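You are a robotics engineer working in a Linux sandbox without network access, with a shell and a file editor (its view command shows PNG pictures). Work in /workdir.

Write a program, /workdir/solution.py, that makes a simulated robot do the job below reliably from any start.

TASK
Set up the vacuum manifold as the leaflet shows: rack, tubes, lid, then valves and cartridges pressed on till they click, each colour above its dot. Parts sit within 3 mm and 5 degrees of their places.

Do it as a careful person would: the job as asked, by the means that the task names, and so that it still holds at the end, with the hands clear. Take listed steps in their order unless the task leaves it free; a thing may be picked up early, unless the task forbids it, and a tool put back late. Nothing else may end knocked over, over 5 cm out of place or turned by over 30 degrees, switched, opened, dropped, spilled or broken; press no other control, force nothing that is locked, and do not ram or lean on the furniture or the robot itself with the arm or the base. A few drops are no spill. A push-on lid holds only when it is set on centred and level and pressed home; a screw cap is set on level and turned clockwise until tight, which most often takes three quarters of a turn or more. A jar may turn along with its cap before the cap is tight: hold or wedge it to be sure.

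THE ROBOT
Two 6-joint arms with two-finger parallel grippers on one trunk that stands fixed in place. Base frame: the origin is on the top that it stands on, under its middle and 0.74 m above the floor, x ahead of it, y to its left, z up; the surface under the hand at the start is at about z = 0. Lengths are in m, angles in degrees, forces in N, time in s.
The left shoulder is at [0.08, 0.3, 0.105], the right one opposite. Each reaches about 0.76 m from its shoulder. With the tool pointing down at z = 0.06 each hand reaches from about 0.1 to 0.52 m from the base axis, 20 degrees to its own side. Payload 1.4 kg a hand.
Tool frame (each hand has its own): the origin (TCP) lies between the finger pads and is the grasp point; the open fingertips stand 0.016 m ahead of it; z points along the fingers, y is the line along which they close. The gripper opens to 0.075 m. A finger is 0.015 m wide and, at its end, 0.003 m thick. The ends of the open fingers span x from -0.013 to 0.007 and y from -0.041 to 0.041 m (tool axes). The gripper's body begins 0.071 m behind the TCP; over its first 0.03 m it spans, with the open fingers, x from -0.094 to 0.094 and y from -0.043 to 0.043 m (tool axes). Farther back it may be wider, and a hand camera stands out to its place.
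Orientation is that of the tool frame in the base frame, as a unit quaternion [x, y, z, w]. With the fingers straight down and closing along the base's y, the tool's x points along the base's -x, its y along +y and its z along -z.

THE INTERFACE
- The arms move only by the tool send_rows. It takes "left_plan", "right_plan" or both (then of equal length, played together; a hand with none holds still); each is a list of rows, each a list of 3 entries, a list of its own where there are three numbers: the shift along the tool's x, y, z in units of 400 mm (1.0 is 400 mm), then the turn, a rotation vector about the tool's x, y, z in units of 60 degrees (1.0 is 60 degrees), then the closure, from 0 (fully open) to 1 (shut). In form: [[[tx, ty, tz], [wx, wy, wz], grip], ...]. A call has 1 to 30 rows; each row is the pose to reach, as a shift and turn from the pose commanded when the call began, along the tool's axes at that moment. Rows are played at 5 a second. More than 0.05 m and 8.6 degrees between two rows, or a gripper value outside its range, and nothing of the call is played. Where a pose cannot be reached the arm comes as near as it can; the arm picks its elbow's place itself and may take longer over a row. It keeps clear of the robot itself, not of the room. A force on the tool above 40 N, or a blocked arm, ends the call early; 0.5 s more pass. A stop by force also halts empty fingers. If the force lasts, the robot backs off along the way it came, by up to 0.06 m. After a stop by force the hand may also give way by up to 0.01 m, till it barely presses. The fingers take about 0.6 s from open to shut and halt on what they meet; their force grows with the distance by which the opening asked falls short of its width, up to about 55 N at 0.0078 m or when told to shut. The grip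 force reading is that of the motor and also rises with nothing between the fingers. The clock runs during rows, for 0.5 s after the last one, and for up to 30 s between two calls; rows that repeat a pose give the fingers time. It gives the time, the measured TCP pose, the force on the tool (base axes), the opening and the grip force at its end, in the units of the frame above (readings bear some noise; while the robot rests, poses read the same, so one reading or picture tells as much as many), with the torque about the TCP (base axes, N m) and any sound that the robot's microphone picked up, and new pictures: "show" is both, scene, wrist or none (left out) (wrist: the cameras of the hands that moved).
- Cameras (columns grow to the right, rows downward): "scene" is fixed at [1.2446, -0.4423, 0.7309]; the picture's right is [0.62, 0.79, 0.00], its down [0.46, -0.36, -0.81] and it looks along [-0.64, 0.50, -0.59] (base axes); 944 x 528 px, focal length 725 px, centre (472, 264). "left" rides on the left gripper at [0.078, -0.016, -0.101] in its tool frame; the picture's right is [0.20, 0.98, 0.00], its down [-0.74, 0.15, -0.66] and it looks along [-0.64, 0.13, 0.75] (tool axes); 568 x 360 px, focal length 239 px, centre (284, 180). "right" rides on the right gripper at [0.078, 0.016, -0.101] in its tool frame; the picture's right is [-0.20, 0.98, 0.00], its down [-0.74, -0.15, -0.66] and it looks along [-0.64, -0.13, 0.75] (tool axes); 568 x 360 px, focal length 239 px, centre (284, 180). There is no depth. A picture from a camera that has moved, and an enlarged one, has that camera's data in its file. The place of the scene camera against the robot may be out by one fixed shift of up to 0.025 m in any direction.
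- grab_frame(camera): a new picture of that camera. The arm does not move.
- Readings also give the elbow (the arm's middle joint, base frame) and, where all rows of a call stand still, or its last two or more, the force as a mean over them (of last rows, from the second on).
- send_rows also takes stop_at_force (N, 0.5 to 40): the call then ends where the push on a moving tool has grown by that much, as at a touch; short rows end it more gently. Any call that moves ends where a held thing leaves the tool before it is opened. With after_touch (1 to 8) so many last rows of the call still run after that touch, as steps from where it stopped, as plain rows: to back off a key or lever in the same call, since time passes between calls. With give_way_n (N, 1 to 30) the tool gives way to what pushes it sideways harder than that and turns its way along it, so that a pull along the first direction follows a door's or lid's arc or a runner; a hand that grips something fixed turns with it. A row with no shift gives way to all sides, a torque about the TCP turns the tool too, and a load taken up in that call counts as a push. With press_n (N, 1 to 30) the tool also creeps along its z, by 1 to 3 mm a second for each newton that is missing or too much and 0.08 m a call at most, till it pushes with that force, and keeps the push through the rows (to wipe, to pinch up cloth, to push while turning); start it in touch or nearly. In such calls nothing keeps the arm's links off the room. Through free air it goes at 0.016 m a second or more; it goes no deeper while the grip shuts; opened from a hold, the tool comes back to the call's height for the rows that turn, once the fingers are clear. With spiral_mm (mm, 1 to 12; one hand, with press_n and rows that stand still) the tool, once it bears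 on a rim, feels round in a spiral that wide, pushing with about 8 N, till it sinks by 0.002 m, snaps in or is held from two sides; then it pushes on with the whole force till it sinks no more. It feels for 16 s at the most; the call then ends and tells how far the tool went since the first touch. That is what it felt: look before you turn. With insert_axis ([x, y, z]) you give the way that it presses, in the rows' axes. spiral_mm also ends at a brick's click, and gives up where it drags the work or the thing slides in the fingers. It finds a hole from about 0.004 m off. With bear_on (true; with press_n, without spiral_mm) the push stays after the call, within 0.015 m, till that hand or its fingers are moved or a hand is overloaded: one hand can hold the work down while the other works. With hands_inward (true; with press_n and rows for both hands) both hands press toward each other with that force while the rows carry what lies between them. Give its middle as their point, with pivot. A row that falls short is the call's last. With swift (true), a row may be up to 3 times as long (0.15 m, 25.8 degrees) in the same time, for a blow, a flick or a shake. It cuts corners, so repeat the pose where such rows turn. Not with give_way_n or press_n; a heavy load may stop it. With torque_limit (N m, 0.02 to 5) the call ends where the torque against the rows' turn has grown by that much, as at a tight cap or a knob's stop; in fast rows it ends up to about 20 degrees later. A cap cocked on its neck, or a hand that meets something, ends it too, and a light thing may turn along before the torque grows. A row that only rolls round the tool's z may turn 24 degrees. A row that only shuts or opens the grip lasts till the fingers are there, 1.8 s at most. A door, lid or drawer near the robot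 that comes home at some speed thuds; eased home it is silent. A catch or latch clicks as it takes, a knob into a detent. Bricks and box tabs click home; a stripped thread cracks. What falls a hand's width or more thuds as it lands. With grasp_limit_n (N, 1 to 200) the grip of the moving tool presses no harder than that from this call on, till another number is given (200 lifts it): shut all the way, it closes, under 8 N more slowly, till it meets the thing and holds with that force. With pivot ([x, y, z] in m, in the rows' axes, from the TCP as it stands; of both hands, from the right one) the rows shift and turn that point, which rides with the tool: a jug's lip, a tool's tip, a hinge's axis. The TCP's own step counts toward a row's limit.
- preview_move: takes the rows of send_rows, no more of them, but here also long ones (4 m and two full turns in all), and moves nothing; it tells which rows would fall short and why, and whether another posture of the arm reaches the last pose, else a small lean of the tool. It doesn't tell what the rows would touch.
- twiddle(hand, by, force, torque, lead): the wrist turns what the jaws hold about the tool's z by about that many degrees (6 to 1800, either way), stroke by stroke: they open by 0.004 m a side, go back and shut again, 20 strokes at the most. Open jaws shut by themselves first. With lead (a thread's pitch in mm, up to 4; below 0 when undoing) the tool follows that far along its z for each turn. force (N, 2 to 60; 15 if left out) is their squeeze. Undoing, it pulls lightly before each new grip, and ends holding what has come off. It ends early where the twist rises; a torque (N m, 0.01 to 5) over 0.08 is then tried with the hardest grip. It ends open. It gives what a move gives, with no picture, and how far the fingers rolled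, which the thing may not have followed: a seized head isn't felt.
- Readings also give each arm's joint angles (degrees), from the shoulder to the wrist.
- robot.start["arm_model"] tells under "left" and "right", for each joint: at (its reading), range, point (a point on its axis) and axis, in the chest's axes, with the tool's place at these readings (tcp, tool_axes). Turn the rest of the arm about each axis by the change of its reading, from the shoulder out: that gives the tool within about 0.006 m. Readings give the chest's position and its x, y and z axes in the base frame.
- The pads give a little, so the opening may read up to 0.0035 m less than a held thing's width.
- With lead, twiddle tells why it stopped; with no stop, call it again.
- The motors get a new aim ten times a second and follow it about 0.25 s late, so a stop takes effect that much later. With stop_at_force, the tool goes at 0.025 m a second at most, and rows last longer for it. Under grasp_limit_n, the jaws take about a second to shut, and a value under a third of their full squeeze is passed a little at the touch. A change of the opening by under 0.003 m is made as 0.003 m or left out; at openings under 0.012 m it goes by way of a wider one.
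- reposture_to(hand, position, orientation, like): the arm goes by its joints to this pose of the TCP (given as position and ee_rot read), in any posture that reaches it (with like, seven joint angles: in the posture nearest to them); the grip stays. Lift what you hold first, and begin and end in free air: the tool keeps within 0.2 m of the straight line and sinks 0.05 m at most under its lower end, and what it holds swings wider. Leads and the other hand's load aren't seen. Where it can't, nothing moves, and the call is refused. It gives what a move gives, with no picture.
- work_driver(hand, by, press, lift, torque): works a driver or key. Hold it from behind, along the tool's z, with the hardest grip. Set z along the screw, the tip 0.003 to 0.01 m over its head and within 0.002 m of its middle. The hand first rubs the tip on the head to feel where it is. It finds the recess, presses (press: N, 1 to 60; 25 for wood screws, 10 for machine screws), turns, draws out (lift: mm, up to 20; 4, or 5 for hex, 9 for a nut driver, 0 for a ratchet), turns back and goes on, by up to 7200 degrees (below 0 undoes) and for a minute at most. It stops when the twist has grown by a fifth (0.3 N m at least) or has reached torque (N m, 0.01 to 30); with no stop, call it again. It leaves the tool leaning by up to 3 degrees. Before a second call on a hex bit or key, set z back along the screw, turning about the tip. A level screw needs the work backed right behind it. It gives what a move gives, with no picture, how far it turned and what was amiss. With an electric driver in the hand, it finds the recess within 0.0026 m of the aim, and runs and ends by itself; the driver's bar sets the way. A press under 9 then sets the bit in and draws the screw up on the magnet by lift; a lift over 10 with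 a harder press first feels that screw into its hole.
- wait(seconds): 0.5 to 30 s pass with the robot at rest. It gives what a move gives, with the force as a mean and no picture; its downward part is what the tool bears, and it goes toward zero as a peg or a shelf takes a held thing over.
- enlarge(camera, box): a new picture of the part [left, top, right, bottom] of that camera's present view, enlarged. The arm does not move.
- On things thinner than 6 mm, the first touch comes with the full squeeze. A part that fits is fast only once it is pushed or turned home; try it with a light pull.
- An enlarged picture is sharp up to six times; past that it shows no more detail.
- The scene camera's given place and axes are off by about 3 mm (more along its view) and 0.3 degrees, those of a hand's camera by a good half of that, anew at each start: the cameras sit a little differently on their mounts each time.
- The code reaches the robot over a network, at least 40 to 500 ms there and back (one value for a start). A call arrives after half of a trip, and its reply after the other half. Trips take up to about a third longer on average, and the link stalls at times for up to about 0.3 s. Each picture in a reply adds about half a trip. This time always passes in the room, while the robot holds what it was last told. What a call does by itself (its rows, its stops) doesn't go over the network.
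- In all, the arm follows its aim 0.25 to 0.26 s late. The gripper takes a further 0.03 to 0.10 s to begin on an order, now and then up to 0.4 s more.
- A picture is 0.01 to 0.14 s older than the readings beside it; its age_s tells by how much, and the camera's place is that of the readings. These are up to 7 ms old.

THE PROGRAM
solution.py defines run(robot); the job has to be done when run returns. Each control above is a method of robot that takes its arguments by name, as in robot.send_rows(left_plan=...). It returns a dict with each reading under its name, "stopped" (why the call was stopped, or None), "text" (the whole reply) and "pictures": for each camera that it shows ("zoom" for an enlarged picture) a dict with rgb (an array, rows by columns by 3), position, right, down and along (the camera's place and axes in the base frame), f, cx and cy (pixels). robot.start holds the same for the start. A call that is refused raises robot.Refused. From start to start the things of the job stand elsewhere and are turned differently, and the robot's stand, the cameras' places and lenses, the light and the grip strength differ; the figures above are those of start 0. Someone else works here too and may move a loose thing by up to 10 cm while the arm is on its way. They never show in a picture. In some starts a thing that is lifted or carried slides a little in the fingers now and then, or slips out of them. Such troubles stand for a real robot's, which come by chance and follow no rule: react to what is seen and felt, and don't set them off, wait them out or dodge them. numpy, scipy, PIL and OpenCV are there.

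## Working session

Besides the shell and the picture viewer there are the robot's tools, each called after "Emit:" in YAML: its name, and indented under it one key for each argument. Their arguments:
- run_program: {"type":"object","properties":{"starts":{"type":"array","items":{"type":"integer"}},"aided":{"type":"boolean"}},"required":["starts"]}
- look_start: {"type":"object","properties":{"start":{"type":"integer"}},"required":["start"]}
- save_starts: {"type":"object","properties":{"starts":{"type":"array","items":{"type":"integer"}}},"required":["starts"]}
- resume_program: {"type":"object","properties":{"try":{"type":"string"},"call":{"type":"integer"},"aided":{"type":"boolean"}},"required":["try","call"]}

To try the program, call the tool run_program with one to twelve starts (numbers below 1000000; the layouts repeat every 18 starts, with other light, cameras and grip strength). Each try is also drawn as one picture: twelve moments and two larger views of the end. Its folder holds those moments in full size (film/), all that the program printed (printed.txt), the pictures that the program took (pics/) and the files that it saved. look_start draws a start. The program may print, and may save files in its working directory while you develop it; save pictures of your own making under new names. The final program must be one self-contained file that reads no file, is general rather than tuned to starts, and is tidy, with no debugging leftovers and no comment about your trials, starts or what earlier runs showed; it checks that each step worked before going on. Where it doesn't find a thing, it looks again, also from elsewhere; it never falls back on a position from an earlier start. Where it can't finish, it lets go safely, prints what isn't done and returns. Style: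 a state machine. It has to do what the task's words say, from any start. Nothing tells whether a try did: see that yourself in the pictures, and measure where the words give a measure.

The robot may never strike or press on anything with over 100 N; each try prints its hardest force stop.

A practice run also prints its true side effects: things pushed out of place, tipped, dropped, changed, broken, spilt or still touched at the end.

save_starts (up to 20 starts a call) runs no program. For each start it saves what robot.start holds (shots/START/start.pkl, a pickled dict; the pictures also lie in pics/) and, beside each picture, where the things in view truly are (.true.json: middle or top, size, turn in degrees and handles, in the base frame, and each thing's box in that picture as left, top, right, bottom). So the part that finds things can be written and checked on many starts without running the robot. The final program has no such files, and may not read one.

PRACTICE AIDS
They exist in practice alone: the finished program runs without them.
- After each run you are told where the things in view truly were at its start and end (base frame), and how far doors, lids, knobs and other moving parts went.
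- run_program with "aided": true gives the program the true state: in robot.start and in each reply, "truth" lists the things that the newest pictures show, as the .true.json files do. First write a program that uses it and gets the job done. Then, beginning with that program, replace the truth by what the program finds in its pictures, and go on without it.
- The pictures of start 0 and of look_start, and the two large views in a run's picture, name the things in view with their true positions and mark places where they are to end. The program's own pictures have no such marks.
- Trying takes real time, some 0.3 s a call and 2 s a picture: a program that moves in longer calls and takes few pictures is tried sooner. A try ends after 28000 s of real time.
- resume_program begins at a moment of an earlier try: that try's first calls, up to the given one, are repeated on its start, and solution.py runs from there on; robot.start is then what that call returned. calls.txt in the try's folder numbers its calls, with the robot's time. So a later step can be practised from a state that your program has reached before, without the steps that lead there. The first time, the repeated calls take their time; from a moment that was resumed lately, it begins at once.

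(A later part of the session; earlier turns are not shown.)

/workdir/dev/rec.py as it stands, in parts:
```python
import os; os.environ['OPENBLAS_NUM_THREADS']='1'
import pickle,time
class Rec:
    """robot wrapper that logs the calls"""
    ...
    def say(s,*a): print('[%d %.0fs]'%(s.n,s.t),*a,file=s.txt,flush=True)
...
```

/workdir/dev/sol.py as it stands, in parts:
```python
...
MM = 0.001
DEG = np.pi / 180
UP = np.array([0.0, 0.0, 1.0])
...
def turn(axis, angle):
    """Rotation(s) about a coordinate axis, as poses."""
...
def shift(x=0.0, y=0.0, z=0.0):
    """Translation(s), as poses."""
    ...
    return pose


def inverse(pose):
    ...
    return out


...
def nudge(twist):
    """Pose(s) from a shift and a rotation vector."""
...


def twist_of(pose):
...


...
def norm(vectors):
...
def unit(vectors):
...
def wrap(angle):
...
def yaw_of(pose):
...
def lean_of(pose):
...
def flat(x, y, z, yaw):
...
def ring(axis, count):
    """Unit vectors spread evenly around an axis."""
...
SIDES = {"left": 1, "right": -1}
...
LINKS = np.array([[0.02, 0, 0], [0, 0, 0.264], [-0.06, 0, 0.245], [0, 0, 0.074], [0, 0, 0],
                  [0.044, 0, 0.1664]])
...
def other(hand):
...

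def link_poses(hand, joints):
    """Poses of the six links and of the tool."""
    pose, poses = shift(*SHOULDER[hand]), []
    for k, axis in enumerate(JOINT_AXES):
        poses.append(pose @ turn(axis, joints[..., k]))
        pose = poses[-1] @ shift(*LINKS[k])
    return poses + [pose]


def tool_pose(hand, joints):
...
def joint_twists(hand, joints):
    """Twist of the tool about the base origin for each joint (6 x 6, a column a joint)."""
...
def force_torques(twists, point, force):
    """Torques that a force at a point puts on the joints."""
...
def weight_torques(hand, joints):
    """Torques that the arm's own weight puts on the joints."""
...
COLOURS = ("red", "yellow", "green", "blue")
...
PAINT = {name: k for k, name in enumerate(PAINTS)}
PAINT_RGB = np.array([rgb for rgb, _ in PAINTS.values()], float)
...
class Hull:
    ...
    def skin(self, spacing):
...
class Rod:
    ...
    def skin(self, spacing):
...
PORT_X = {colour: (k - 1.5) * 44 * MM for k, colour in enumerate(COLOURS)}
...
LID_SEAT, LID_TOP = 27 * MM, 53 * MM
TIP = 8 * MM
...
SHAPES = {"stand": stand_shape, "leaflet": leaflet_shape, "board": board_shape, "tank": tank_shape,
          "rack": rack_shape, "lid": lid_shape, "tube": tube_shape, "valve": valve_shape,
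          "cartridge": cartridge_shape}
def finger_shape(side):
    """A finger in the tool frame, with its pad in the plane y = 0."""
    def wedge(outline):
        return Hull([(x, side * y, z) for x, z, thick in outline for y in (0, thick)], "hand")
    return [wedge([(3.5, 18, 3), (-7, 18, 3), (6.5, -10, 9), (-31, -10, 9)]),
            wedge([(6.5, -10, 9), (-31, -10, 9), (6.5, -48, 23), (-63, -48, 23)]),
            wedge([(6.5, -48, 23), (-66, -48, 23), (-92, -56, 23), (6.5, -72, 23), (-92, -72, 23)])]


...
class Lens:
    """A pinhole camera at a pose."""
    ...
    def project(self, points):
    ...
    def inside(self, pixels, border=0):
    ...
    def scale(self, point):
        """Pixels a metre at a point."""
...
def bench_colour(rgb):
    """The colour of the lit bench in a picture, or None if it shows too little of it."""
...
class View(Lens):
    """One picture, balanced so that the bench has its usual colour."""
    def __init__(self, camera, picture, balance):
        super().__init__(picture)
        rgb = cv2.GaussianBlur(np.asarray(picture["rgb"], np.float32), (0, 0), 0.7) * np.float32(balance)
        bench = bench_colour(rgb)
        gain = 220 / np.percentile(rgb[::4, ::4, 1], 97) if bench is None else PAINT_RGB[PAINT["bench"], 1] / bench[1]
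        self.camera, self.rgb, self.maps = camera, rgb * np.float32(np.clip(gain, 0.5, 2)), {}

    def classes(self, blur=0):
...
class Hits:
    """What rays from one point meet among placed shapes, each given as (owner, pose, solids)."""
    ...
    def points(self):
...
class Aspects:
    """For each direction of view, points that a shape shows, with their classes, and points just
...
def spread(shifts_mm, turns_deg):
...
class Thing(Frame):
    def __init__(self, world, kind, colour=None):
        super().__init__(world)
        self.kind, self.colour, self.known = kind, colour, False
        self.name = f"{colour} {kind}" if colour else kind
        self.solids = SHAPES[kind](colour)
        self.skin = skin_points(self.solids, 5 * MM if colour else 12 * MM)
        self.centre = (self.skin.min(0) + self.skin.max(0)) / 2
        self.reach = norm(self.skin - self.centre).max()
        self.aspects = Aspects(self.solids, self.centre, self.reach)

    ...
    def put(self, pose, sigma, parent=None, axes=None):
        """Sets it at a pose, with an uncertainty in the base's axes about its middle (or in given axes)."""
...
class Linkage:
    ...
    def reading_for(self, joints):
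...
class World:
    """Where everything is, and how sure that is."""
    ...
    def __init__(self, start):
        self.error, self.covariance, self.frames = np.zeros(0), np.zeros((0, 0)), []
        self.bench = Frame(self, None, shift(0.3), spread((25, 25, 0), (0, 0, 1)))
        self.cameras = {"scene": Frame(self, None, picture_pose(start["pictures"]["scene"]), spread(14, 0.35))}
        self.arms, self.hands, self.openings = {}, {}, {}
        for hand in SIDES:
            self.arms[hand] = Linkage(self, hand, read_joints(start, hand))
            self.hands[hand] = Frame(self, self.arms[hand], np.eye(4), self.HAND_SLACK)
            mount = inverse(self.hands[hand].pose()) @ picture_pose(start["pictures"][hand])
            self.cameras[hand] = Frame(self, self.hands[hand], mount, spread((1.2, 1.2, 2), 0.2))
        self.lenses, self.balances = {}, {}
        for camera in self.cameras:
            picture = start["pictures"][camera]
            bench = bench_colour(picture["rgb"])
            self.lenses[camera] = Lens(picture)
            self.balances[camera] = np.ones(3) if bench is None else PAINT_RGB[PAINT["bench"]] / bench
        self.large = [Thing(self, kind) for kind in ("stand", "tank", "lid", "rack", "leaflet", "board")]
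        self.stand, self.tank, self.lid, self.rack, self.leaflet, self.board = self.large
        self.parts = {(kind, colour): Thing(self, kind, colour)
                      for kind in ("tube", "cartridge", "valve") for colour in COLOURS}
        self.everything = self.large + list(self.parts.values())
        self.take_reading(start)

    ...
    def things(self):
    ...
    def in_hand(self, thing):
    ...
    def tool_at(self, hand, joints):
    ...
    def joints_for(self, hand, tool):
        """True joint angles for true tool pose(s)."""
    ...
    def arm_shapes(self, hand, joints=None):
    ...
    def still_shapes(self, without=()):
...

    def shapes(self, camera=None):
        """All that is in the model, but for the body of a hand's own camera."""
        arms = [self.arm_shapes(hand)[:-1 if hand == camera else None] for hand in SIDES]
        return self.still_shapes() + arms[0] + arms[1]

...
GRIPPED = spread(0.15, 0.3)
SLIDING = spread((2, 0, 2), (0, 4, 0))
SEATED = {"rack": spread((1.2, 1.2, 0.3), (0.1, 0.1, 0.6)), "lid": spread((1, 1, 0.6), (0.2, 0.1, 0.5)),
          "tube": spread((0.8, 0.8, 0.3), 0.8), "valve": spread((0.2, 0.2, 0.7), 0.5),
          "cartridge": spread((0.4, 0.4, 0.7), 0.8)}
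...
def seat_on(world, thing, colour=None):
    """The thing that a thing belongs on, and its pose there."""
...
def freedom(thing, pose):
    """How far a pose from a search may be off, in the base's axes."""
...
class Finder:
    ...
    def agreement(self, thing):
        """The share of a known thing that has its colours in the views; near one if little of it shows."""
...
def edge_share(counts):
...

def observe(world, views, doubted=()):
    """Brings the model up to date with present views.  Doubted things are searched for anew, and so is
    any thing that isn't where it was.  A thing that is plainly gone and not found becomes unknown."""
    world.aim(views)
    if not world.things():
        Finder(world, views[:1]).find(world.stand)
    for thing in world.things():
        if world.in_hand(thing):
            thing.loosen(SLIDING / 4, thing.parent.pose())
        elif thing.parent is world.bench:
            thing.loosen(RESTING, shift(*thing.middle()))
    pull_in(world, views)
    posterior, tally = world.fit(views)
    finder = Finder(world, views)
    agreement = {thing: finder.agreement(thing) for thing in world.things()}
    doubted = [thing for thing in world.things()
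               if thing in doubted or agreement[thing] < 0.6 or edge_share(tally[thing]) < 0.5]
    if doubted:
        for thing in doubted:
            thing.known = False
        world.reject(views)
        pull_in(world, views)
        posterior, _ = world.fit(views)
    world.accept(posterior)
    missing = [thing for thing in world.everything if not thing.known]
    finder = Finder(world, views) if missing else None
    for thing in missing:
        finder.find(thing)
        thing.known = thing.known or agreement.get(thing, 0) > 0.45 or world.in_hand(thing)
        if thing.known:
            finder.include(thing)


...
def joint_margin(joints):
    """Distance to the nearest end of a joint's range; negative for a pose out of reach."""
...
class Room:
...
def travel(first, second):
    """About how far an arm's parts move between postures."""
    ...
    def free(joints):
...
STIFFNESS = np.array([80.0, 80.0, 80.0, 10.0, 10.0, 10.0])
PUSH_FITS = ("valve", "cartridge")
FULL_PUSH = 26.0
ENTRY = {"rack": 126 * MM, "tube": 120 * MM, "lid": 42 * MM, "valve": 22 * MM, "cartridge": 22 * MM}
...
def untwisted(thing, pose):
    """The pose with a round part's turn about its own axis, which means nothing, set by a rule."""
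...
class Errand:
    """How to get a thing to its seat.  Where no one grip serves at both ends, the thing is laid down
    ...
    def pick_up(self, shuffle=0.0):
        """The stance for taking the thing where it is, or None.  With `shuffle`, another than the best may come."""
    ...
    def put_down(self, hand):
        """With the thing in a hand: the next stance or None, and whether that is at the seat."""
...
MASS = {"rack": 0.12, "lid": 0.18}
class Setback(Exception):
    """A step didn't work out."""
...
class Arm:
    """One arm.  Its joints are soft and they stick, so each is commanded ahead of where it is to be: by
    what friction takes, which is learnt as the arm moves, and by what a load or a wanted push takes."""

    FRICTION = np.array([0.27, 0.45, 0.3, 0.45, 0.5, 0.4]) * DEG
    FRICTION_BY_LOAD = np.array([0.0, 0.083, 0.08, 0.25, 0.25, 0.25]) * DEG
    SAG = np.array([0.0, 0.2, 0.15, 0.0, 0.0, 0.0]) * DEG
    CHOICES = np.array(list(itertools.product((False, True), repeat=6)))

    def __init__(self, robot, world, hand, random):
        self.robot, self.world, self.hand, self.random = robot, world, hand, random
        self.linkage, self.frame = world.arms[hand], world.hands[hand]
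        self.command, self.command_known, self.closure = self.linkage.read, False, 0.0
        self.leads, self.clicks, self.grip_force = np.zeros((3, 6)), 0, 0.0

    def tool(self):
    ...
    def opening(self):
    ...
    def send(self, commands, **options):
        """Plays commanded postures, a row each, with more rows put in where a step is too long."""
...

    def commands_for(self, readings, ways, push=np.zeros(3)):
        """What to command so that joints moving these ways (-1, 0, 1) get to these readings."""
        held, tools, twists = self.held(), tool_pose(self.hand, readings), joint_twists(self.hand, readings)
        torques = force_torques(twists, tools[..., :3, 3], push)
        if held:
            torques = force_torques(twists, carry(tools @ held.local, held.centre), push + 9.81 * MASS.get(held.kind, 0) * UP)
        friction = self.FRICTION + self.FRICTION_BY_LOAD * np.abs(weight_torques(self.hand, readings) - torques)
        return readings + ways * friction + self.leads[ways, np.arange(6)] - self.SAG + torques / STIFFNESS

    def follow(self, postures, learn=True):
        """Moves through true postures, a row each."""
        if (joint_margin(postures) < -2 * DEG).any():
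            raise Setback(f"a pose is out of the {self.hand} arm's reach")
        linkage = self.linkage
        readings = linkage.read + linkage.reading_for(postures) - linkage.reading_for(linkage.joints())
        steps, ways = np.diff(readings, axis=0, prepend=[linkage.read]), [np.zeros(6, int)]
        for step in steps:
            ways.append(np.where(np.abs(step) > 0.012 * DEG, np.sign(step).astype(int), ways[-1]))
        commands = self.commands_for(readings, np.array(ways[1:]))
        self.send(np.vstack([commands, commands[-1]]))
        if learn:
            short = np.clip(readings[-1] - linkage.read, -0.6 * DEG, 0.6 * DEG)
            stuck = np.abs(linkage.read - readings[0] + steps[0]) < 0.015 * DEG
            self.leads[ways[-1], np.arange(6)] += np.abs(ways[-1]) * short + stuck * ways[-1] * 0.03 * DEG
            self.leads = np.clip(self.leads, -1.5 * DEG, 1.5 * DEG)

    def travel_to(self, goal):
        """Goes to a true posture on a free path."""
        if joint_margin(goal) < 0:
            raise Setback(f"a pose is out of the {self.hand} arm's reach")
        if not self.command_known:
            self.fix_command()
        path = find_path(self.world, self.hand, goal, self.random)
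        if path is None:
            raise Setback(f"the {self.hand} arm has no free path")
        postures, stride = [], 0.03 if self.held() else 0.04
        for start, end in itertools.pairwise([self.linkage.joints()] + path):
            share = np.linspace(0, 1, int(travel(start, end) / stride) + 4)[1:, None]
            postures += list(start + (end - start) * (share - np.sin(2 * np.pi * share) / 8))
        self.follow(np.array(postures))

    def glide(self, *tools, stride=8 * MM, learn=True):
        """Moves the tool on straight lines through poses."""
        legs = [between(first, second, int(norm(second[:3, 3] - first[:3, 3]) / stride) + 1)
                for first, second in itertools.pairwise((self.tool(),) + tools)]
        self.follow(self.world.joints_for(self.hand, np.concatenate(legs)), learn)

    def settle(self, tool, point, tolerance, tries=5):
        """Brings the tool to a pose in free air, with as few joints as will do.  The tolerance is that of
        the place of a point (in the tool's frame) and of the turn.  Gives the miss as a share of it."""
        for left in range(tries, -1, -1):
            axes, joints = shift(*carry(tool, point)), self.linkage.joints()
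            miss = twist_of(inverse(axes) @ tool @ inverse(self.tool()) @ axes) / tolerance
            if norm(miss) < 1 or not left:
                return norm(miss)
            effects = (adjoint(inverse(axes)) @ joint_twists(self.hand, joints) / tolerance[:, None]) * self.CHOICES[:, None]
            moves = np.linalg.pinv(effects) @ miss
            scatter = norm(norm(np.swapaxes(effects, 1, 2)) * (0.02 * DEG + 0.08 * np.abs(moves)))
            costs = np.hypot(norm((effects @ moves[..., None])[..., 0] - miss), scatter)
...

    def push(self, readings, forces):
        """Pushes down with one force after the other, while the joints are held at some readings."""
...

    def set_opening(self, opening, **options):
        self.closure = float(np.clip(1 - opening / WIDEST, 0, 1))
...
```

```bash
cd /workdir; python3 - <<'E'
import re
def sub(f,a,b,c=1):
    s=open(f).read(); assert a in s,(f,a); open(f,'w').write(s.replace(a,b,c))
sub('src/30_vision.py','''        rgb = cv2.GaussianBlur(np.asarray(picture["rgb"], np.float32), (0, 0), 0.7) * np.float32(balance)
        bench = bench_colour(rgb)
        gain = 220 / np.percentile(rgb[::4, ::4, 1], 97) if bench is None else PAINT_RGB[PAINT["bench"], 1] / bench[1]
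        self.camera, self.rgb, self.maps = camera, rgb * np.float32(np.clip(gain, 0.5, 2)), {}
''','''        self.rgb = cv2.GaussianBlur(np.asarray(picture["rgb"], np.float32), (0, 0), 0.7) * np.float32(balance)
        self.camera, self.maps = camera, {}
''')
sub('src/40_world.py','''        self.lenses, self.balances = {}, {}
        for camera in self.cameras:
            picture = start["pictures"][camera]
            bench = bench_colour(picture["rgb"])
            self.lenses[camera] = Lens(picture)
            self.balances[camera] = np.ones(3) if bench is None else PAINT_RGB[PAINT["bench"]] / bench
''','')
sub('src/40_world.py','''    def shapes(self, camera=None):''','''    def obstacles(self, without=None):
        """The still shapes, with things that are lost from sight where they last were."""
        lost = [thing for thing in self.everything if thing.parent and not thing.known and thing is not without]
        return self.still_shapes([without]) + [(thing, thing.pose(), thing.solids) for thing in lost]

    def shapes(self, camera=None):''')
sub('src/40_world.py','self.kind, self.colour, self.known = kind, colour, False','self.kind, self.colour, self.known, self.fitted = kind, colour, False, False')
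s=open('src/60_plan.py').read()
s=re.sub(r'still_shapes\(\[([a-z.]+)\]\)',r'obstacles(\1)',s).replace('still_shapes()','obstacles()')
open('src/60_plan.py','w').write(s)
sub('src/50_find.py','''def observe(world, views, doubted=()):
    """Brings the model up to date with present views.  Doubted things are searched for anew, and so is
    any thing that isn't where it was.  A thing that is plainly gone and not found becomes unknown."""''','''def observe(world, views, sought=()):
    """Brings the model up to date with present views.  Sought things are searched for anew, and so is any
    loose thing that isn't where it was.  A thing that is plainly gone and not found becomes unknown."""''')
sub('src/50_find.py','''               if thing in doubted or agreement[thing] < 0.6 or edge_share(tally[thing]) < 0.5]''','''               if thing in sought or not thing.fitted and (agreement[thing] < 0.6 or edge_share(tally[thing]) < 0.5)]''')
sub('src/50_find.py','''if not thing.known]
    finder''','''
               if not thing.known and (thing.colour or thing in sought or thing in doubted)]
    finder''')
sub('src/50_find.py','in world.everything \n','in world.everything\n')
sub('src/20_shapes.py','''    return [wedge([(3.5, 18, 3), (-7, 18, 3), (6.5, -10, 9), (-31, -10, 9)]),
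            wedge([(6.5, -10, 9), (-31, -10, 9), (6.5, -48, 23), (-63, -48, 23)]),
            wedge([(6.5, -48, 23), (-66, -48, 23), (-92, -56, 23), (6.5, -72, 23), (-92, -72, 23)])]''','''    return [wedge([(3.5, 18, 3), (-7, 18, 3), (6.5, -10, 9), (-33, -10, 9)]),
            wedge([(6.5, -10, 9), (-33, -10, 9), (6.5, -48, 23), (-68, -48, 23)]),
            wedge([(6.5, -48, 23), (-68, -48, 23), (-92, -56, 23), (6.5, -72, 23), (-92, -72, 23)])]''')
# arm driver
s=open('src/70_arms.py').read()
a=s.index('    def commands_for'); b=s.index('    def travel_to')
s=s[:a]+'''    def centred(self, readings, push=np.zeros(3)):
        """The commands that hold readings without any help from friction, and friction's hold either way."""
        held, tools, twists = self.held(), tool_pose(self.hand, readings), joint_twists(self.hand, readings)
        torques = force_torques(twists, tools[..., :3, 3], push)
        if held:
            torques = force_torques(twists, carry(tools @ held.local, held.centre), push + 9.81 * MASS.get(held.kind, 0) * UP)
        friction = self.FRICTION + self.FRICTION_BY_LOAD * np.abs(weight_torques(self.hand, readings) - torques)
        return readings - self.SAG + torques / STIFFNESS, friction

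    def follow(self, postures, free_air=True):
        """Moves through true postures, a row each.  In free air the strain is then eased, so that nothing creeps."""
        if (joint_margin(postures) < -2 * DEG).any():
            raise Setback(f"a pose is out of the {self.hand} arm's reach")
        linkage, start, each = self.linkage, self.linkage.read, np.arange(6)
        readings = start + linkage.reading_for(postures) - linkage.reading_for(linkage.joints())
        (commands, frictions), way, turned = self.centred(readings), np.zeros(6, int), start
        strain = np.clip(self.command - self.centred(start)[0], -self.EASED * frictions[0], self.EASED * frictions[0])
        for k, friction in enumerate(frictions):
            ahead = readings[min(k + 2, len(readings) - 1)] if not k else readings[k]
            way = np.where(np.abs(ahead - turned) > 0.05 * DEG, np.sign(ahead - turned).astype(int), way)
            turned = np.where(way * (readings[k] - turned) > 0, readings[k], turned)
            lead = np.where(way, way * friction + self.leads[way, each], strain)
            commands[k] += lead
        eased = commands[-1] - (1 - self.EASED) * lead * np.abs(way)
        self.send(np.vstack([commands, commands[-1], commands[-1], eased] if free_air else [commands, commands[-1]]))
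        if free_air:
            self.leads[way, each] += 0.5 * np.abs(way) * np.clip(readings[-1] - linkage.read, -0.5 * DEG, 0.5 * DEG)
            self.leads = np.clip(self.leads, -1.5 * DEG, 1.5 * DEG)

'''+s[b:]
s=s.replace('    CHOICES =','    EASED = 0.6\n    CHOICES =').replace('learn=True','free_air=True').replace('(legs)), learn)','(legs)), free_air)')
a=s.index('    def push'); b=s.index('    def set_opening')
s=s[:a]+'''    def press(self, force):
        """Presses straight down and lets off again, while every joint stays where it is."""
        forces = np.linspace(0, force, int(force / 4) + 2)
        readings = np.tile(self.linkage.read, (len(forces), 1))
        commands, frictions = self.centred(readings, -forces[:, None] * UP)
        commands += np.clip(commands - commands[0], -frictions, frictions)
        self.send(np.vstack([commands[1:], commands[-1], commands[::-1]]))

'''+s[b:]
s=s.replace('(0.02 * DEG + 0.08 * np.abs(moves))','(0.05 * DEG + 0.08 * np.abs(moves))')
open('src/70_arms.py','w').write(s)
E
cat > src/75_eyes.py <<'E'


# ---------------------------------------------------------------------------------------------
# Looking
# ---------------------------------------------------------------------------------------------

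def skeleton(world, hand, joints):
    """Points along the middle of an arm and its hand."""
    links = link_poses(hand, joints)
    in_tool = np.array([(0, 0, 0), (-0.044, 0, -0.078), (-0.044, 0, -0.166), world.cameras[hand].local[:3, 3]])
    return np.concatenate([carry(links[2], np.linspace(0, LINKS[2], 4)), carry(links[-1], in_tool)], -2)


def arms_apart(world, hand, joints):
    """Whether postures of an arm keep well away from the other arm as it stands."""
    others = skeleton(world, other(hand), world.arms[other(hand)].joints())
    return norm(skeleton(world, hand, joints)[..., None, :] - others).min((-1, -2)) > 0.17


class Eyes:
    """Takes pictures, and finds places to take them from."""

    def __init__(self, robot, world, random):
        self.robot, self.world, self.random = robot, world, random
        self.lenses = {camera: Lens(robot.start["pictures"][camera]) for camera in world.cameras}
        self.bench_colours = {camera: [] for camera in world.cameras}

    def view(self, camera, picture):
        """Each camera's colours are balanced on the bench in its first pictures."""
        colours, usual = self.bench_colours[camera], PAINT_RGB[PAINT["bench"]]
        if len(colours) < 3 and (colour := bench_colour(picture["rgb"])) is not None:
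            colours.append(colour)
        return View(camera, picture, usual / np.median(colours or [usual], 0))

    def whole(self, camera):
        return self.view(camera, self.robot.grab_frame(camera=camera)["pictures"][camera])

    def close_up(self, camera, point, span):
        """A view that is about `span` wide around a point."""
        lens = self.lenses[camera]
        lens.pose = self.world.cameras[camera].pose()
        half = lens.size / 2 * np.clip(span * lens.scale(point) / lens.size[0], 1 / 6, 1)
        if half[0] > 0.4 * lens.size[0]:
            return self.whole(camera)
        middle = np.clip(lens.project(point), half, lens.size - half)
        box = [int(edge) for edge in (*(middle - half), *(middle + half))]
        return self.view(camera, self.robot.enlarge(camera=camera, box=box)["pictures"]["zoom"])

    def share_seen(self, camera, points, pose=None):
        """The share of some points that a camera sees, where it is or from a pose."""
        world, lens = self.world, self.lenses[camera]
        shapes = world.shapes(camera) if pose is None else world.still_shapes() + world.arm_shapes(other(camera))
        lens.pose = world.cameras[camera].pose() if pose is None else pose
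        eye = lens.pose[:3, 3]
        hits = Hits(shapes, eye, unit(points - eye))
        clear = (hits.depth > norm(points - eye) - 12 * MM) * np.where(hits.veils[PAINT["glass"]] < norm(points - eye), 0.7, 1)
        return (clear * lens.inside(lens.project(points), 10)).mean()

    def lookout(self, hand, points):
        """A posture from which a hand's camera shows some points, from a side that the other cameras lack."""
        world, middle, now = self.world, points.mean(0), self.world.arms[hand].joints()

        def across(pose):
            line = unit(middle - pose[..., :3, 3])
            return np.eye(3) - line[..., None] * line[..., None, :]

        known = 0.1 * np.eye(3) + sum(self.share_seen(camera, points) ** 2 * across(world.cameras[camera].pose())
                                      for camera in ("scene", other(hand)))
        drawn = self.random.uniform((-70, -45, 30, -40, -75, -110), (35, 45, 150, 82, 75, 110), (12000, 6))
        joints = np.vstack([now, mirrored(hand, drawn)])
        cameras = world.tool_at(hand, joints) @ world.cameras[hand].local
        seen, bones = carry(inverse(cameras), middle), skeleton(world, hand, joints)
        good = (np.abs(seen[:, 0]) < 0.7 * seen[:, 2]) & (seen[:, 1] > -0.5 * seen[:, 2]) & (seen[:, 1] < -0.3 * seen[:, 2])
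        good &= (norm(seen) < 0.5) & (norm(seen) > 0.22) & arms_apart(world, hand, joints)
        good &= (bones[..., 2].min(1) > 0.14) & (bones[..., 1].max(1) < 0.45) & (bones[..., 0].max(1) < 0.7)
        good &= norm(bones - middle).min(1) > 0.18
        costs = 0.8 * travel(now, joints) + 3 * norm(seen) + 0.5 * (np.arange(len(joints)) > 0)
        best = min(np.flatnonzero(good)[:60], default=0, key=lambda k: costs[k] + np.trace(
            np.linalg.inv(known + self.share_seen(hand, points, cameras[k]) ** 2 * across(cameras[k]))))
        return joints[best]
E
cat > src/80_task.py <<'E'


# ---------------------------------------------------------------------------------------------
# The job, as a state machine: each state does one step, checks it, and names the next state
# ---------------------------------------------------------------------------------------------

PARKED = (15, -35, 105, 70, 0, 0)
OVERVIEWS = ((0, -20, 115, 68, 43, -98), (17, -2, 89, 69, 51, -73))
MOUTHS = {"rack": (112 * MM,), "tube": (56 * MM, 16 * MM), "lid": (LID_SEAT,), "valve": (TIP,), "cartridge": (TIP,)}
SQUEEZE = {"tube": 30}
PUSHES = (6, 9, 12, 16, 20, FULL_PUSH)


class Job:
    MOST_PICKS, MOST_SEARCHES, MOST_SETBACKS = 12, 8, 40

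    def __init__(self, robot):
        self.robot, self.world, self.random = robot, World(robot.start), np.random.default_rng(0)
        self.eyes = Eyes(robot, self.world, self.random)
        self.arms = {hand: Arm(robot, self.world, hand, self.random) for hand in SIDES}
        self.thing = self.errand = self.stance = self.arm = None
        self.tries = collections.Counter()

    def run(self, state):
        while state:
            try:
                state = state()
            except (Setback, self.robot.Refused) as setback:
                print(f"Setback: {setback}")
                state = self.recover if self.count("setbacks") < self.MOST_SETBACKS else None
        self.leave()

    # Helpers

    def count(self, *key):
        self.tries[key] += 1
        return self.tries[key]

    def order(self):
        """The things in the leaflet's order; of a kind the farthest comes first, so that none is in the way."""
        world = self.world
        colours = sorted(COLOURS, key=lambda colour: -norm(carry(world.tank.pose(), (PORT_X[colour], 0, 0))))
        tubes, valves, cartridges = ([world.parts[kind, colour] for colour in colours] for kind in ("tube",) + PUSH_FITS)
        return [world.rack] + tubes + [world.lid] + valves + cartridges

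    def look(self, views, sought=()):
        observe(self.world, views, sought)

    def park(self, hand):
        if travel(self.world.arms[hand].joints(), mirrored(hand, PARKED)) > 0.05:
            self.arms[hand].travel_to(mirrored(hand, PARKED))

    def go(self, tool):
        """Takes the working arm to a pose; the other arm makes way if it has to."""
        world, hand = self.world, self.arm.hand
        goal = world.joints_for(hand, tool)
        if not arms_apart(world, hand, np.linspace(world.arms[hand].joints(), goal, 20)).all():
            self.park(other(hand))
        self.arm.travel_to(goal)

    def watch(self, hand, points):
        """Takes an idle arm to where its camera shows some points."""
        goal = self.eyes.lookout(hand, points)
        if travel(self.world.arms[hand].joints(), goal) > 0.01:
            self.arms[hand].travel_to(goal)

    def seat_pose(self):
        """Where the present thing has to get, turned about its axis as it is now if that is free."""
        holder, seat = seat_on(self.world, self.thing)
        spin = yaw_of(inverse(holder.pose()) @ self.thing.pose())
        return holder.pose() @ seat @ turn(2, {"lid": 0, "rack": np.pi * np.round(spin / np.pi)}.get(self.thing.kind, spin))

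    def tool_over_seat(self, height):
        return self.seat_pose() @ shift(z=height) @ inverse(self.thing.local)

    def height_over_seat(self):
        return (inverse(self.seat_pose()) @ self.thing.pose())[2, 3]

    def check_grip(self):
        if self.arm.opening() < max(self.stance.width - 5 * MM, 1 * MM):
            raise Setback(f"the {self.thing.name} isn't in the fingers")

    def look_at_work(self, sought=()):
        """Looks at the present thing with all three cameras."""
        thing, hand = self.thing, self.arm.hand
        focus = thing.middle() - (0.02 if thing.kind in PUSH_FITS else 0.05) * UP
        span = 0.26 if thing.kind in PUSH_FITS else 0.42
        self.look([self.eyes.whole(hand)] + [self.eyes.close_up(camera, focus, span) for camera in ("scene", other(hand))], sought)

    # States

    def survey(self):
        """Looks over the whole bench, which also shows how the arms and cameras are off."""
        world, eyes = self.world, self.eyes
        self.look([eyes.view(camera, self.robot.start["pictures"][camera]) for camera in world.cameras][:1])
        for overview in OVERVIEWS:
            for hand, arm in self.arms.items():
                arm.travel_to(mirrored(hand, overview))
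            self.look([eyes.whole(camera) for camera in world.cameras], [t for t in world.large if not t.known])
        return self.choose

    def choose(self):
        """Takes the next thing in order."""
        world = self.world
        self.thing = next((thing for thing in self.order() if not thing.fitted), None)
        if not self.thing:
            return None
        missing = [thing for thing in [world.tank] + self.order() if not thing.known]
        if any(thing in (self.thing, world.tank) or self.tries["search", thing] < 2 for thing in missing):
            return self.search
        self.errand = Errand(world, self.thing, self.random)
        return self.reach

    def search(self):
        """Looks for what is missing, each time from other places."""
        world, eyes = self.world, self.eyes
        missing = [thing for thing in [world.tank] + self.order() if not thing.known]
        rounds = [self.count("search", thing) for thing in missing][0]
        if rounds > self.MOST_SEARCHES:
            print(f"The {missing[0].name} can't be found.")
            return None
        views = []
        for hand, side in SIDES.items():
            spot = np.append(self.random.uniform((0.1, 0), (0.7, 0.3)) * (1, side), 0.02)
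            if rounds == 1:
                self.park(hand)
            elif rounds <= 1 + len(OVERVIEWS):
                self.arms[hand].travel_to(mirrored(hand, OVERVIEWS[rounds - 2] + self.random.normal(0, 4, 6)))
            else:
                self.watch(hand, spot + 0.04 * ring(UP, 6))
        views = [eyes.close_up("scene", (x, 0.07, 0.03), 0.7) for x in (0.22, 0.58)]
        self.look(views + [eyes.whole(hand) for hand in SIDES], missing)
        for thing in world.things():
            self.tries["search", thing] = 0
        return self.choose

    def reach(self):
        """Brings an open hand close to the thing, and sees whether it still is where it was."""
        thing, world = self.thing, self.world
        failures = self.tries["failures", thing]
        self.stance = stance = self.errand.pick_up(min(0.5 * failures, 2))
        if self.count("picks", thing) > self.MOST_PICKS:
            print(f"The {thing.name} can't be put in place.")
            return None
        if not stance:
            return self.inspect
        self.arm = arm = self.arms[stance.hand]
        planned = untwisted(thing, thing.pose())
        if abs(arm.opening() - stance.opening) > 1.5 * MM:
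            arm.set_opening(stance.opening)
        self.go(shift(*stance.way) @ stance.tool)
        self.look([self.eyes.whole(arm.hand), self.eyes.close_up("scene", thing.middle(), 0.2 + 2 * thing.reach)], [thing])
        if not thing.known:
            return self.choose
        moved = untwisted(thing, thing.pose()) @ inverse(planned)
        if thing.kind == "rack" and moved[0, 0] < 0:
            moved = thing.pose() @ turn(2, np.pi) @ inverse(planned)
        self.stance = stance = stance._replace(pose=moved @ stance.pose, tool=moved @ stance.tool)
        slip = twist_of(inverse(stance.tool) @ moved @ stance.tool)
        if norm(slip[:3]) > 8 * MM or norm(slip[3:]) > 6 * DEG:
            return self.reach
        return self.grasp

    def inspect(self):
        """No grasp is in reach: takes a closer look at how the thing lies."""
        hand = self.random.choice(list(SIDES))
        self.park(other(hand))
        self.watch(hand, carry(self.thing.pose(), self.thing.skin[::10]))
        self.look([self.eyes.close_up(camera, self.thing.middle(), 0.35) for camera in (hand, "scene")], [self.thing])
        return self.choose

    def grasp(self):
        """Closes the fingers on the thing and lifts it."""
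        thing, arm, stance = self.thing, self.arm, self.stance
        arm.settle(shift(*stance.way) @ stance.tool, np.zeros(3), spread(2, 3), 2)
        arm.glide(stance.tool)
        if arm.settle(stance.tool, np.zeros(3), spread(1.2, 2.5), 2) > 4:
            raise Setback(f"the fingers don't get around the {thing.name}")
        planned = inverse(stance.tool) @ stance.pose
        arm.set_opening(0, grasp_limit_n=SQUEEZE.get(thing.kind, 200))
        if abs(arm.opening() - stance.width + 1 * MM) > 3.2 * MM:
            raise Setback(f"the fingers missed the {thing.name}")
        off = twist_of(inverse(arm.tool()) @ stance.tool) * (SLIDING > 0)
        thing.put(arm.tool() @ nudge(off) @ planned, SLIDING / 3 + GRIPPED, arm.frame, arm.tool())
        arm.glide(shift(z=stance.lift) @ arm.tool())
        self.check_grip()
        return self.carry

    def carry(self):
        """Takes the thing over its seat, or over a free spot from where it can be taken better."""
        thing, arm = self.thing, self.arm
        stance, at_seat = self.errand.put_down(arm.hand)
        if not stance:
            raise Setback(f"there is no place to put the {thing.name}")
        self.stance = stance
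        self.go(shift(z=stance.lift) @ stance.tool)
        self.check_grip()
        self.tries["alignments", thing] = 0
        return self.align if at_seat else self.lay_down

    def lay_down(self):
        thing, arm, stance = self.thing, self.arm, self.stance
        self.look([self.eyes.whole(arm.hand), self.eyes.close_up("scene", thing.middle(), 0.3 + 2 * thing.reach)])
        arm.glide(shift(z=-3 * MM) @ stance.pose @ inverse(thing.local), stride=5 * MM, free_air=False)
        pose = shift(*(thing.middle() - carry(stance.pose, thing.centre))[:2]) @ stance.pose
        thing.put(pose, 2 * freedom(thing, pose))
        arm.let_go(stance.opening, stance.way)
        return self.reach

    def align(self):
        """Holds the thing just over the mouth of its seat, by sight."""
        thing, arm, world = self.thing, self.arm, self.world
        mouth = MOUTHS[thing.kind][0]
        self.watch(other(arm.hand), carry(self.seat_pose(), np.vstack([ring(UP, 4) * 6 * MM + z * UP for z in (mouth, mouth + 0.02)])))
        self.look_at_work()
        if not world.tank.known:
            raise Setback("the tank is out of sight")
        if norm((self.seat_pose() - thing.pose())[:2, 3]) > 20 * MM:
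            return self.carry
        tolerance = spread((0.7, 0.7, 1.5), (1.5, 1.5, 8) if thing.colour else (1, 0.7, 0.35))
        for _ in range(4):
            arm.settle(self.tool_over_seat(mouth + 5 * MM), thing.local[:3, 3], tolerance, 4)
            self.check_grip()
            self.look_at_work()
            if arm.settle(self.tool_over_seat(mouth + 5 * MM), thing.local[:3, 3], tolerance, 0) < 1.6:
                break
        return self.insert

    def insert(self):
        """Lowers the thing into its seat; where it catches on a rim, it feels around for the way in."""
        thing, arm = self.thing, self.arm
        lowest = ENTRY[thing.kind] - self.stance.lift
        heights = [mouth - 14 * MM for mouth in MOUTHS[thing.kind] if mouth - 14 * MM > lowest + 5 * MM] + [lowest - 2 * MM]
        for height in heights:
            arm.glide(self.tool_over_seat(height), stride=5 * MM, free_air=False)
            for radius in (2.5 * MM, 5 * MM, None):
                if self.height_over_seat() < height + 7.5 * MM:
                    break
                if not radius:
                    return self.back_out
                arm.feel_around(self.tool_over_seat(self.height_over_seat() - 12 * MM), thing.pose(), radius,
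                                0 if thing.colour else radius / thing.reach)
                arm.glide(self.tool_over_seat(height), stride=5 * MM, free_air=False)
        self.check_grip()
        return self.press if thing.kind in PUSH_FITS else self.release

    def press(self):
        """Presses a push fit home, no harder than it takes to hear it click."""
        for force in PUSHES:
            clicks = self.arm.clicks
            self.arm.press(force)
            if self.arm.clicks > clicks:
                return self.release
        return self.back_out

    def back_out(self):
        """The thing didn't go in: lifts it out for another try."""
        self.arm.glide(shift(z=ENTRY[self.thing.kind] - self.height_over_seat()) @ self.arm.tool(), free_air=False)
        self.check_grip()
        if self.count("alignments", self.thing) >= 3:
            raise Setback(f"the {self.thing.name} doesn't go into its seat")
        return self.align

    def release(self):
        """Lets go, and looks whether the thing sits where it should."""
        thing, arm = self.thing, self.arm
        holder, pose = seat_on(self.world, thing)[0], self.seat_pose()
        thing.put(pose, SEATED[thing.kind], holder, pose)
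        arm.let_go(self.stance.opening, self.stance.way)
        self.look_at_work([thing])
        off = twist_of(inverse(self.seat_pose()) @ thing.pose())
        if not thing.known or norm(off[:3]) > 4 * MM or norm(off[3:]) > 5 * DEG:
            raise Setback(f"the {thing.name} doesn't sit in its place")
        thing.fitted = True
        return self.choose

    def recover(self):
        """Frees the hands after a setback."""
        self.count("failures", self.thing)
        for arm in self.arms.values():
            held = arm.held()
            if held and arm.opening() > 2 * MM and self.count("carries", held) % 3:
                return self.carry
            if held:
                held.known, held.parent = False, None
            if arm is self.arm:
                arm.let_go(arm.opening() + 14 * MM, 0.03 * unit(UP - arm.tool()[:3, 2]))
        return self.choose

    def leave(self):
        """Takes the hands clear, and tells what is left undone."""
        for hand in SIDES:
            try:
                self.park(hand)
            except (Setback, self.robot.Refused) as setback:
                print(f"Setback: {setback}")
        undone = [thing.name for thing in self.order() if not thing.fitted]
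        print("Not in place: " + ", ".join(undone) if undone else "The manifold is set up.")


def run(robot):
    job = Job(robot)
    job.run(job.survey)
E
cat >> src/70_arms.py <<'E'

    def feel_around(self, tool, axes, radius, twist):
        """Circles outward around a pose, and twists to and fro about the upright through some axes' origin."""
        share, centre = np.linspace(0.2, 1, 16), shift(*axes[:3, 3])
        angle = 5 * np.pi * share
        circle = flat(radius * share * np.cos(angle), radius * share * np.sin(angle), 0.0, twist * share * np.sin(1.4 * angle))
        self.follow(self.world.joints_for(self.hand, centre @ circle @ inverse(centre) @ tool), free_air=False)

    def let_go(self, opening, way):
        """Takes the strain off the joints, opens the fingers and draws back."""
        self.send([self.centred(self.linkage.read)[0]])
        self.set_opening(opening)
        self.glide(shift(*way) @ self.tool())
E
python3 - <<'E'
s=open('/workdir/src/10_geometry.py').read()
s=s.replace('''def link_poses(''','''def mirrored(hand, degrees):
    """A posture that is given for the left arm in degrees, for either arm."""
    return np.asarray(degrees) * DEG * np.where([1, 0, 0, 0, 1, 1], SIDES[hand], 1)


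def link_poses(''',1)
open('/workdir/src/10_geometry.py','w').write(s)
E
cat > dev/wrap.py <<'E'
import os; os.environ['OPENBLAS_NUM_THREADS']='1'
import pickle,time,traceback,sys
from rec import Rec
import sol
from sol import *
cv2.setNumThreads(1)
np.set_printoptions(precision=1,suppress=True,linewidth=200)
class Pk(pickle.Pickler):
    def persistent_id(s,o): return 'robot' if isinstance(o,Rec) else None
    def reducer_override(s,o):
        if isinstance(o,Aspects): return Aspects,(o.solids,o.centre,o.reach)
        return NotImplemented
class Un(pickle.Unpickler):
    robot=None
    def persistent_load(s,k): return s.robot
def dump(o,f):
    with open(f,'wb') as g: Pk(g).dump(o)
def load(f,robot=None,fresh=True):
    u=Un(open(f,'rb')); u.robot=robot; o=u.load()
    w=o[0].world if isinstance(o[0],Job) else o[0]
    if fresh:
        for t in w.everything:
            t.solids=SHAPES[t.kind](t.colour); t.aspects=Aspects(t.solids,t.centre,t.reach)
    return o
def show(t):
    P=t.pose(); p=t.parent; return '%s@%s %s l%.1f y%.1f'%(t.name,getattr(p,'name','hand' if t.world.in_hand(t) else 'bench'),t.middle()*1000,lean_of(P)/DEG,(np.arctan2(P[1,2],P[0,2]) if t.colour else yaw_of(P))/DEG)
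def tw(M): return twist_of(M)/spread(1,1)
class Stop(BaseException): pass
def main(robot,resume=None,stop=None,limit=3600,setbacks=6,setup=None):
    r=Rec(robot); os.makedirs('snap',exist_ok=True); t0=time.time(); n0=0
    sol.print=lambda *a:(r.say('!!',*a),print(*a))
    if resume: job,name=load(f'/workdir/runs/{resume[0]}/snap/s{resume[1]}.pkl',r)
    else: job=Job(r); name='survey'
    if resume and len(resume)>2: name=resume[2]
    if setup: setup(job)
    w=job.world
    ov=Eyes.view
    def view(s,c,p):
        v=ov(s,c,p); v.src=(c,{k:(cv2.imencode('.png',np.asarray(x),[cv2.IMWRITE_PNG_COMPRESSION,1])[1] if k=='rgb' else x) for k,x in p.items()},PAINT_RGB[1]/np.median(s.bench_colours[c] or [PAINT_RGB[1]],0)); return v
    Eyes.view=view
    ob=sol.observe
    def observe(w,views,sought=(),*a):
        dump((w,[v.src for v in views],list(sought)),f'snap/o{r.n}.pkl'); t=time.process_time()
        before={t:(t.known,t.middle(),t.local) for t in w.everything}; hands={h:w.hands[h].pose() for h in SIDES}
        out=ob(w,views,sought,*a); s=''
        for th,(k,m,l) in before.items():
            if k and not th.known: s+=' LOST '+th.name+';'
            elif th.known and w.in_hand(th): s+=' inhand %s;'%tw(th.local@inverse(l))
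            elif th.known and (not k or norm(th.middle()-m)>0.003) and r.n>14: s+=' '+show(th)+';'
        h=job.arm.hand if job.arm else 'left'
        r.say('  look %.1fs'%(time.process_time()-t),h,'hand',(w.hands[h].pose()-hands[h])[:3,3]*1000,s); return out
    sol.observe=observe
    os_=Arm.settle
    def settle(s,*a,**k):
        n=r.n; m=os_(s,*a,**k); r.say('  settle %.1f in %d'%(m,r.n-n)); return m
    Arm.settle=settle
    op=Arm.press
    def press(s,F,*a):
        op(s,F,*a); r.say('  press',F,'height %.1f'%(job.height_over_seat()*1000))
    Arm.press=press
    def wrapstate(nm,f):
        def g(self):
            if not os.path.exists(f'snap/s{r.n}.pkl'): dump((job,nm),f'snap/s{r.n}.pkl')
            th=job.thing; s=''
            if th and nm in('insert','press','release','back_out'): s='off %s'%tw(inverse(job.seat_pose())@th.pose())
            if th and nm=='grasp':
                G=inverse(job.stance.pose)@job.stance.tool; s='%s %s slant %.0f at %s open %.0f cost %.1f q %s'%(show(th),job.arm.hand,np.arctan2(-G[2,0],-G[2,2])/DEG,G[:3,3]*1000,job.stance.opening*1000,job.stance.cost,(w.joints_for(job.arm.hand,job.stance.tool)/DEG).round())
            if nm=='carry': s='w %.1f f %.0f'%(job.arm.opening()*1000,job.arm.grip_force)
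            r.say(nm.upper(),th.name if th and nm=='reach' else '',s,'(real %.0f cpu %.0f)'%(time.time()-t0,time.process_time()) if nm=='choose' else '')
            if (stop and stop(job,nm)) or time.time()-t0>limit or (nm=='recover' and job.count('dev',t0)>setbacks) or os.path.exists('/workdir/STOP'): raise Stop()
            return f(self)
        return g
    names=list(vars(Job)); 
    for nm in names[names.index('survey'):names.index('leave')]: setattr(Job,nm,wrapstate(nm,getattr(Job,nm)))
    try: job.run(getattr(job,name))
    except Stop: r.say('stopped by dev')
    except Exception: r.say(traceback.format_exc()); print('CRASH')
    r.say('END',[t.name for t in w.everything if t.fitted],'real %.0f cpu %.0f'%(time.time()-t0,time.process_time()))
    dump((job,'end'),'snap/end.pkl')
E
cat > solution.py <<'E'
import sys; sys.path.insert(0,'/workdir/dev')
import wrap
def run(robot): wrap.main(robot,limit=900,setbacks=2)
E
python3 build.py; python3 -c "
import sys; sys.path.insert(0,'dev'); import wrap"
```

```text
(no output)
```

Emit:
run_program:
  starts: [10,14,17]
  aided: true

```text
start 10: the program ran to its end; ended at 134 s after 64 calls; force stops 0; side effects: wj tube blue is still touched; picture: runs/009_start10/film.png
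truly, at the start (base frame, m): manifold tank middle [0.57, 0.0, 0.062], turned 0.0 degrees; collection rack middle [0.579, 0.174, 0.057], turned 124.0 degrees; manifold lid middle [0.209, 0.289, 0.027], turned 74.0 degrees; red collection tube middle [0.316, 0.082, 0.058], turned 0.0 degrees; yellow collection tube middle [0.212, 0.082, 0.058], turned 0.0 degrees; green collection tube middle [0.368, 0.082, 0.058], turned 0.0 degrees; blue collection tube middle [0.264, 0.082, 0.058], turned 0.0 degrees; red flow valve middle [0.244, -0.068, 0.023], turned 68.0 degrees; red extraction cartridge middle [0.173, -0.13, 0.009], turned -45.0 degrees; yellow flow valve middle [0.408, -0.045, 0.009], turned 99.0 degrees; yellow extraction cartridge middle [0.264, 0.02, 0.045], turned 0.0 degrees; green flow valve middle [0.22, -0.1, 0.015], turned -169.0 degrees; green extraction cartridge middle [0.316, 0.02, 0.045], turned 0.0 degrees; blue flow valve middle [0.469, -0.099, 0.015], turned 45.0 degrees; blue extraction cartridge middle [0.431, 0.071, 0.009], turned 177.0 degrees; lid board middle [0.54, 0.243, 0.004], turned -1.0 degrees
truly, at the end (base frame, m): manifold tank middle [0.57, 0.0, 0.062], turned 0.0 degrees; collection rack middle [0.546, 0.0, 0.061], turned 180.0 degrees; manifold lid middle [0.209, 0.289, 0.027], turned 74.0 degrees; red collection tube middle [0.316, 0.082, 0.058], turned 0.0 degrees; yellow collection tube middle [0.212, 0.082, 0.058], turned 0.0 degrees; green collection tube middle [0.368, 0.082, 0.058], turned 0.0 degrees; blue collection tube middle [0.613, 0.006, 0.182], turned -20.0 degrees; red flow valve middle [0.244, -0.068, 0.023], turned 68.0 degrees; red extraction cartridge middle [0.173, -0.13, 0.009], turned -45.0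 degrees; yellow flow valve middle [0.408, -0.045, 0.009], turned 99.0 degrees; yellow extraction cartridge middle [0.264, 0.02, 0.045], turned 0.0 degrees; green flow valve middle [0.22, -0.1, 0.015], turned -169.0 degrees; green extraction cartridge middle [0.316, 0.02, 0.045], turned 0.0 degrees; blue flow valve middle [0.469, -0.099, 0.015], turned 45.0 degrees; blue extraction cartridge middle [0.431, 0.071, 0.009], turned 177.0 degrees; cartridge board middle [0.29, 0.02, 0.023], turned 0.0 degrees
Setback: there is no place to put the blue tube
Setback: there is no place to put the blue tube
Setback: there is no place to put the blue tube

start 14: the program ran to its end; ended at 607 s after 338 calls; force stops 0; side effects: wj flow blue is still touched; picture: runs/009_start14/film.png
truly, at the start (base frame, m): manifold tank middle [0.632, -0.03, 0.062], turned -8.0 degrees; collection rack middle [0.55, 0.172, 0.057], turned 0.0 degrees; manifold lid middle [0.55, 0.295, 0.035], turned 0.0 degrees; red collection tube middle [0.304, 0.088, 0.058], turned 4.0 degrees; yellow collection tube middle [0.2, 0.081, 0.058], turned 4.0 degrees; green collection tube middle [0.356, 0.091, 0.058], turned 4.0 degrees; blue collection tube middle [0.252, 0.085, 0.058], turned 4.0 degrees; red flow valve middle [0.193, -0.089, 0.008], turned 51.0 degrees; red extraction cartridge middle [0.406, 0.033, 0.009], turned 4.0 degrees; yellow flow valve middle [0.365, -0.076, 0.015], turned 175.0 degrees; yellow extraction cartridge middle [0.235, -0.036, 0.028], turned 168.0 degrees; green flow valve middle [0.224, -0.114, 0.015], turned -51.0 degrees; green extraction cartridge middle [0.308, 0.026, 0.045], turned 4.0 degrees; blue flow valve middle [0.277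, 0.21, 0.015], turned 84.0 degrees; blue extraction cartridge middle [0.118, 0.004, 0.009], turned 4.0 degrees; lid board middle [0.55, 0.24, 0.004], turned 0.0 degrees
truly, at the end (base frame, m): manifold tank middle [0.632, -0.03, 0.062], turned -8.0 degrees; collection rack middle [0.609, -0.028, 0.061], turned -8.0 degrees; manifold lid middle [0.61, -0.028, 0.125], turned -8.0 degrees; blue collection tube middle [0.675, -0.037, 0.067], turned -30.0 degrees; red flow valve middle [0.193, -0.089, 0.008], turned 51.0 degrees; red extraction cartridge middle [0.406, 0.033, 0.009], turned 4.0 degrees; yellow flow valve middle [0.365, -0.076, 0.015], turned 175.0 degrees; yellow extraction cartridge middle [0.235, -0.036, 0.028], turned 168.0 degrees; green flow valve middle [0.224, -0.114, 0.015], turned -51.0 degrees; green extraction cartridge middle [0.308, 0.026, 0.045], turned 4.0 degrees; blue flow valve middle [0.275, 0.213, 0.062], turned 81.0 degrees; blue extraction cartridge middle [0.118, 0.004, 0.009], turned 4.0 degrees; cartridge board middle [0.282, 0.024, 0.023], turned 4.0 degrees; lid board middle [0.55, 0.24, 0.004], turned 0.0 degrees; spectrophotometer wavelength dial middle [0.226, 0.745, 0.215], turned to -0.0 degrees (shut 0.0, open 150.0); cuvette drawer middle [0.211, 0.73, 0.013], slid to 0.0 (shut 0.0, open 0.368)
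truly, parts that move: spectrophotometer wavelength dial turns from 0 (shut) to 150 (open) degrees: -0 at the start, -0 to -0 on the way, -0 at the end; cuvette drawer slides from 0 (shut) to 368 (open) mm: 0 at the start, 0 to 0 on the way, 0 at the end
Setback: there is no place to put the blue valve
Setback: there is no place to put the blue valve
Setback: there is no place to put the blue valve

start 17: the program ran to its end; ended at 451 s after 202 calls; force stops 0; side effects: none; picture: runs/009_start17/film.png
truly, at the start (base frame, m): manifold tank middle [0.613, 0.044, 0.062], turned 4.0 degrees; collection rack middle [0.545, 0.172, 0.057], turned -1.0 degrees; manifold lid middle [0.446, 0.298, 0.031], turned 178.0 degrees; red collection tube middle [0.316, 0.082, 0.058], turned 0.0 degrees; yellow collection tube middle [0.212, 0.082, 0.058], turned 0.0 degrees; green collection tube middle [0.368, 0.082, 0.058], turned 0.0 degrees; blue collection tube middle [0.264, 0.082, 0.058], turned 0.0 degrees; red flow valve middle [0.276, -0.093, 0.015], turned -87.0 degrees; red extraction cartridge middle [0.207, -0.126, 0.009], turned 142.0 degrees; yellow flow valve middle [0.431, -0.025, 0.008], turned -91.0 degrees; yellow extraction cartridge middle [0.264, 0.02, 0.045], turned 0.0 degrees; green flow valve middle [0.212, -0.042, 0.027], turned 0.0 degrees; green extraction cartridge middle [0.316, 0.02, 0.045], turned 0.0 degrees; blue flow valve middle [0.292, 0.222, 0.015], turned -141.0 degrees; blue extraction cartridge middle [0.158, -0.117, 0.009], turned -24.0 degrees; lid board middle [0.546, 0.24, 0.004], turned -1.0 degrees
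truly, at the end (base frame, m): manifold tank middle [0.613, 0.044, 0.062], turned 4.0 degrees; collection rack middle [0.589, 0.044, 0.061], turned 4.0 degrees; manifold lid middle [0.446, 0.298, 0.031], turned 178.0 degrees; red collection tube middle [0.655, 0.048, 0.067], turned -6.0 degrees; yellow collection tube middle [0.212, 0.082, 0.058], turned 0.0 degrees; green collection tube middle [0.368, 0.082, 0.058], turned 0.0 degrees; blue collection tube middle [0.264, 0.082, 0.058], turned 0.0 degrees; red flow valve middle [0.276, -0.093, 0.015], turned -87.0 degrees; red extraction cartridge middle [0.207, -0.126, 0.009], turned 142.0 degrees; yellow flow valve middle [0.431, -0.025, 0.008], turned -91.0 degrees; yellow extraction cartridge middle [0.264, 0.02, 0.045], turned 0.0 degrees; green flow valve middle [0.212, -0.042, 0.027], turned 0.0 degrees; green extraction cartridge middle [0.316, 0.02, 0.045], turned 0.0 degrees; blue flow valve middle [0.292, 0.222, 0.015], turned -141.0 degrees; blue extraction cartridge middle [0.158, -0.117, 0.009], turned -24.0 degrees; lid board middle [0.546, 0.24, 0.004], turned -1.0 degrees
The tank can't be found.
Not in place: yellow tube, green tube, blue tube, lid, red valve, yellow valve, green valve, blue valve, red cartridge, yellow cartridge, green cartridge, blue cartridge
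```

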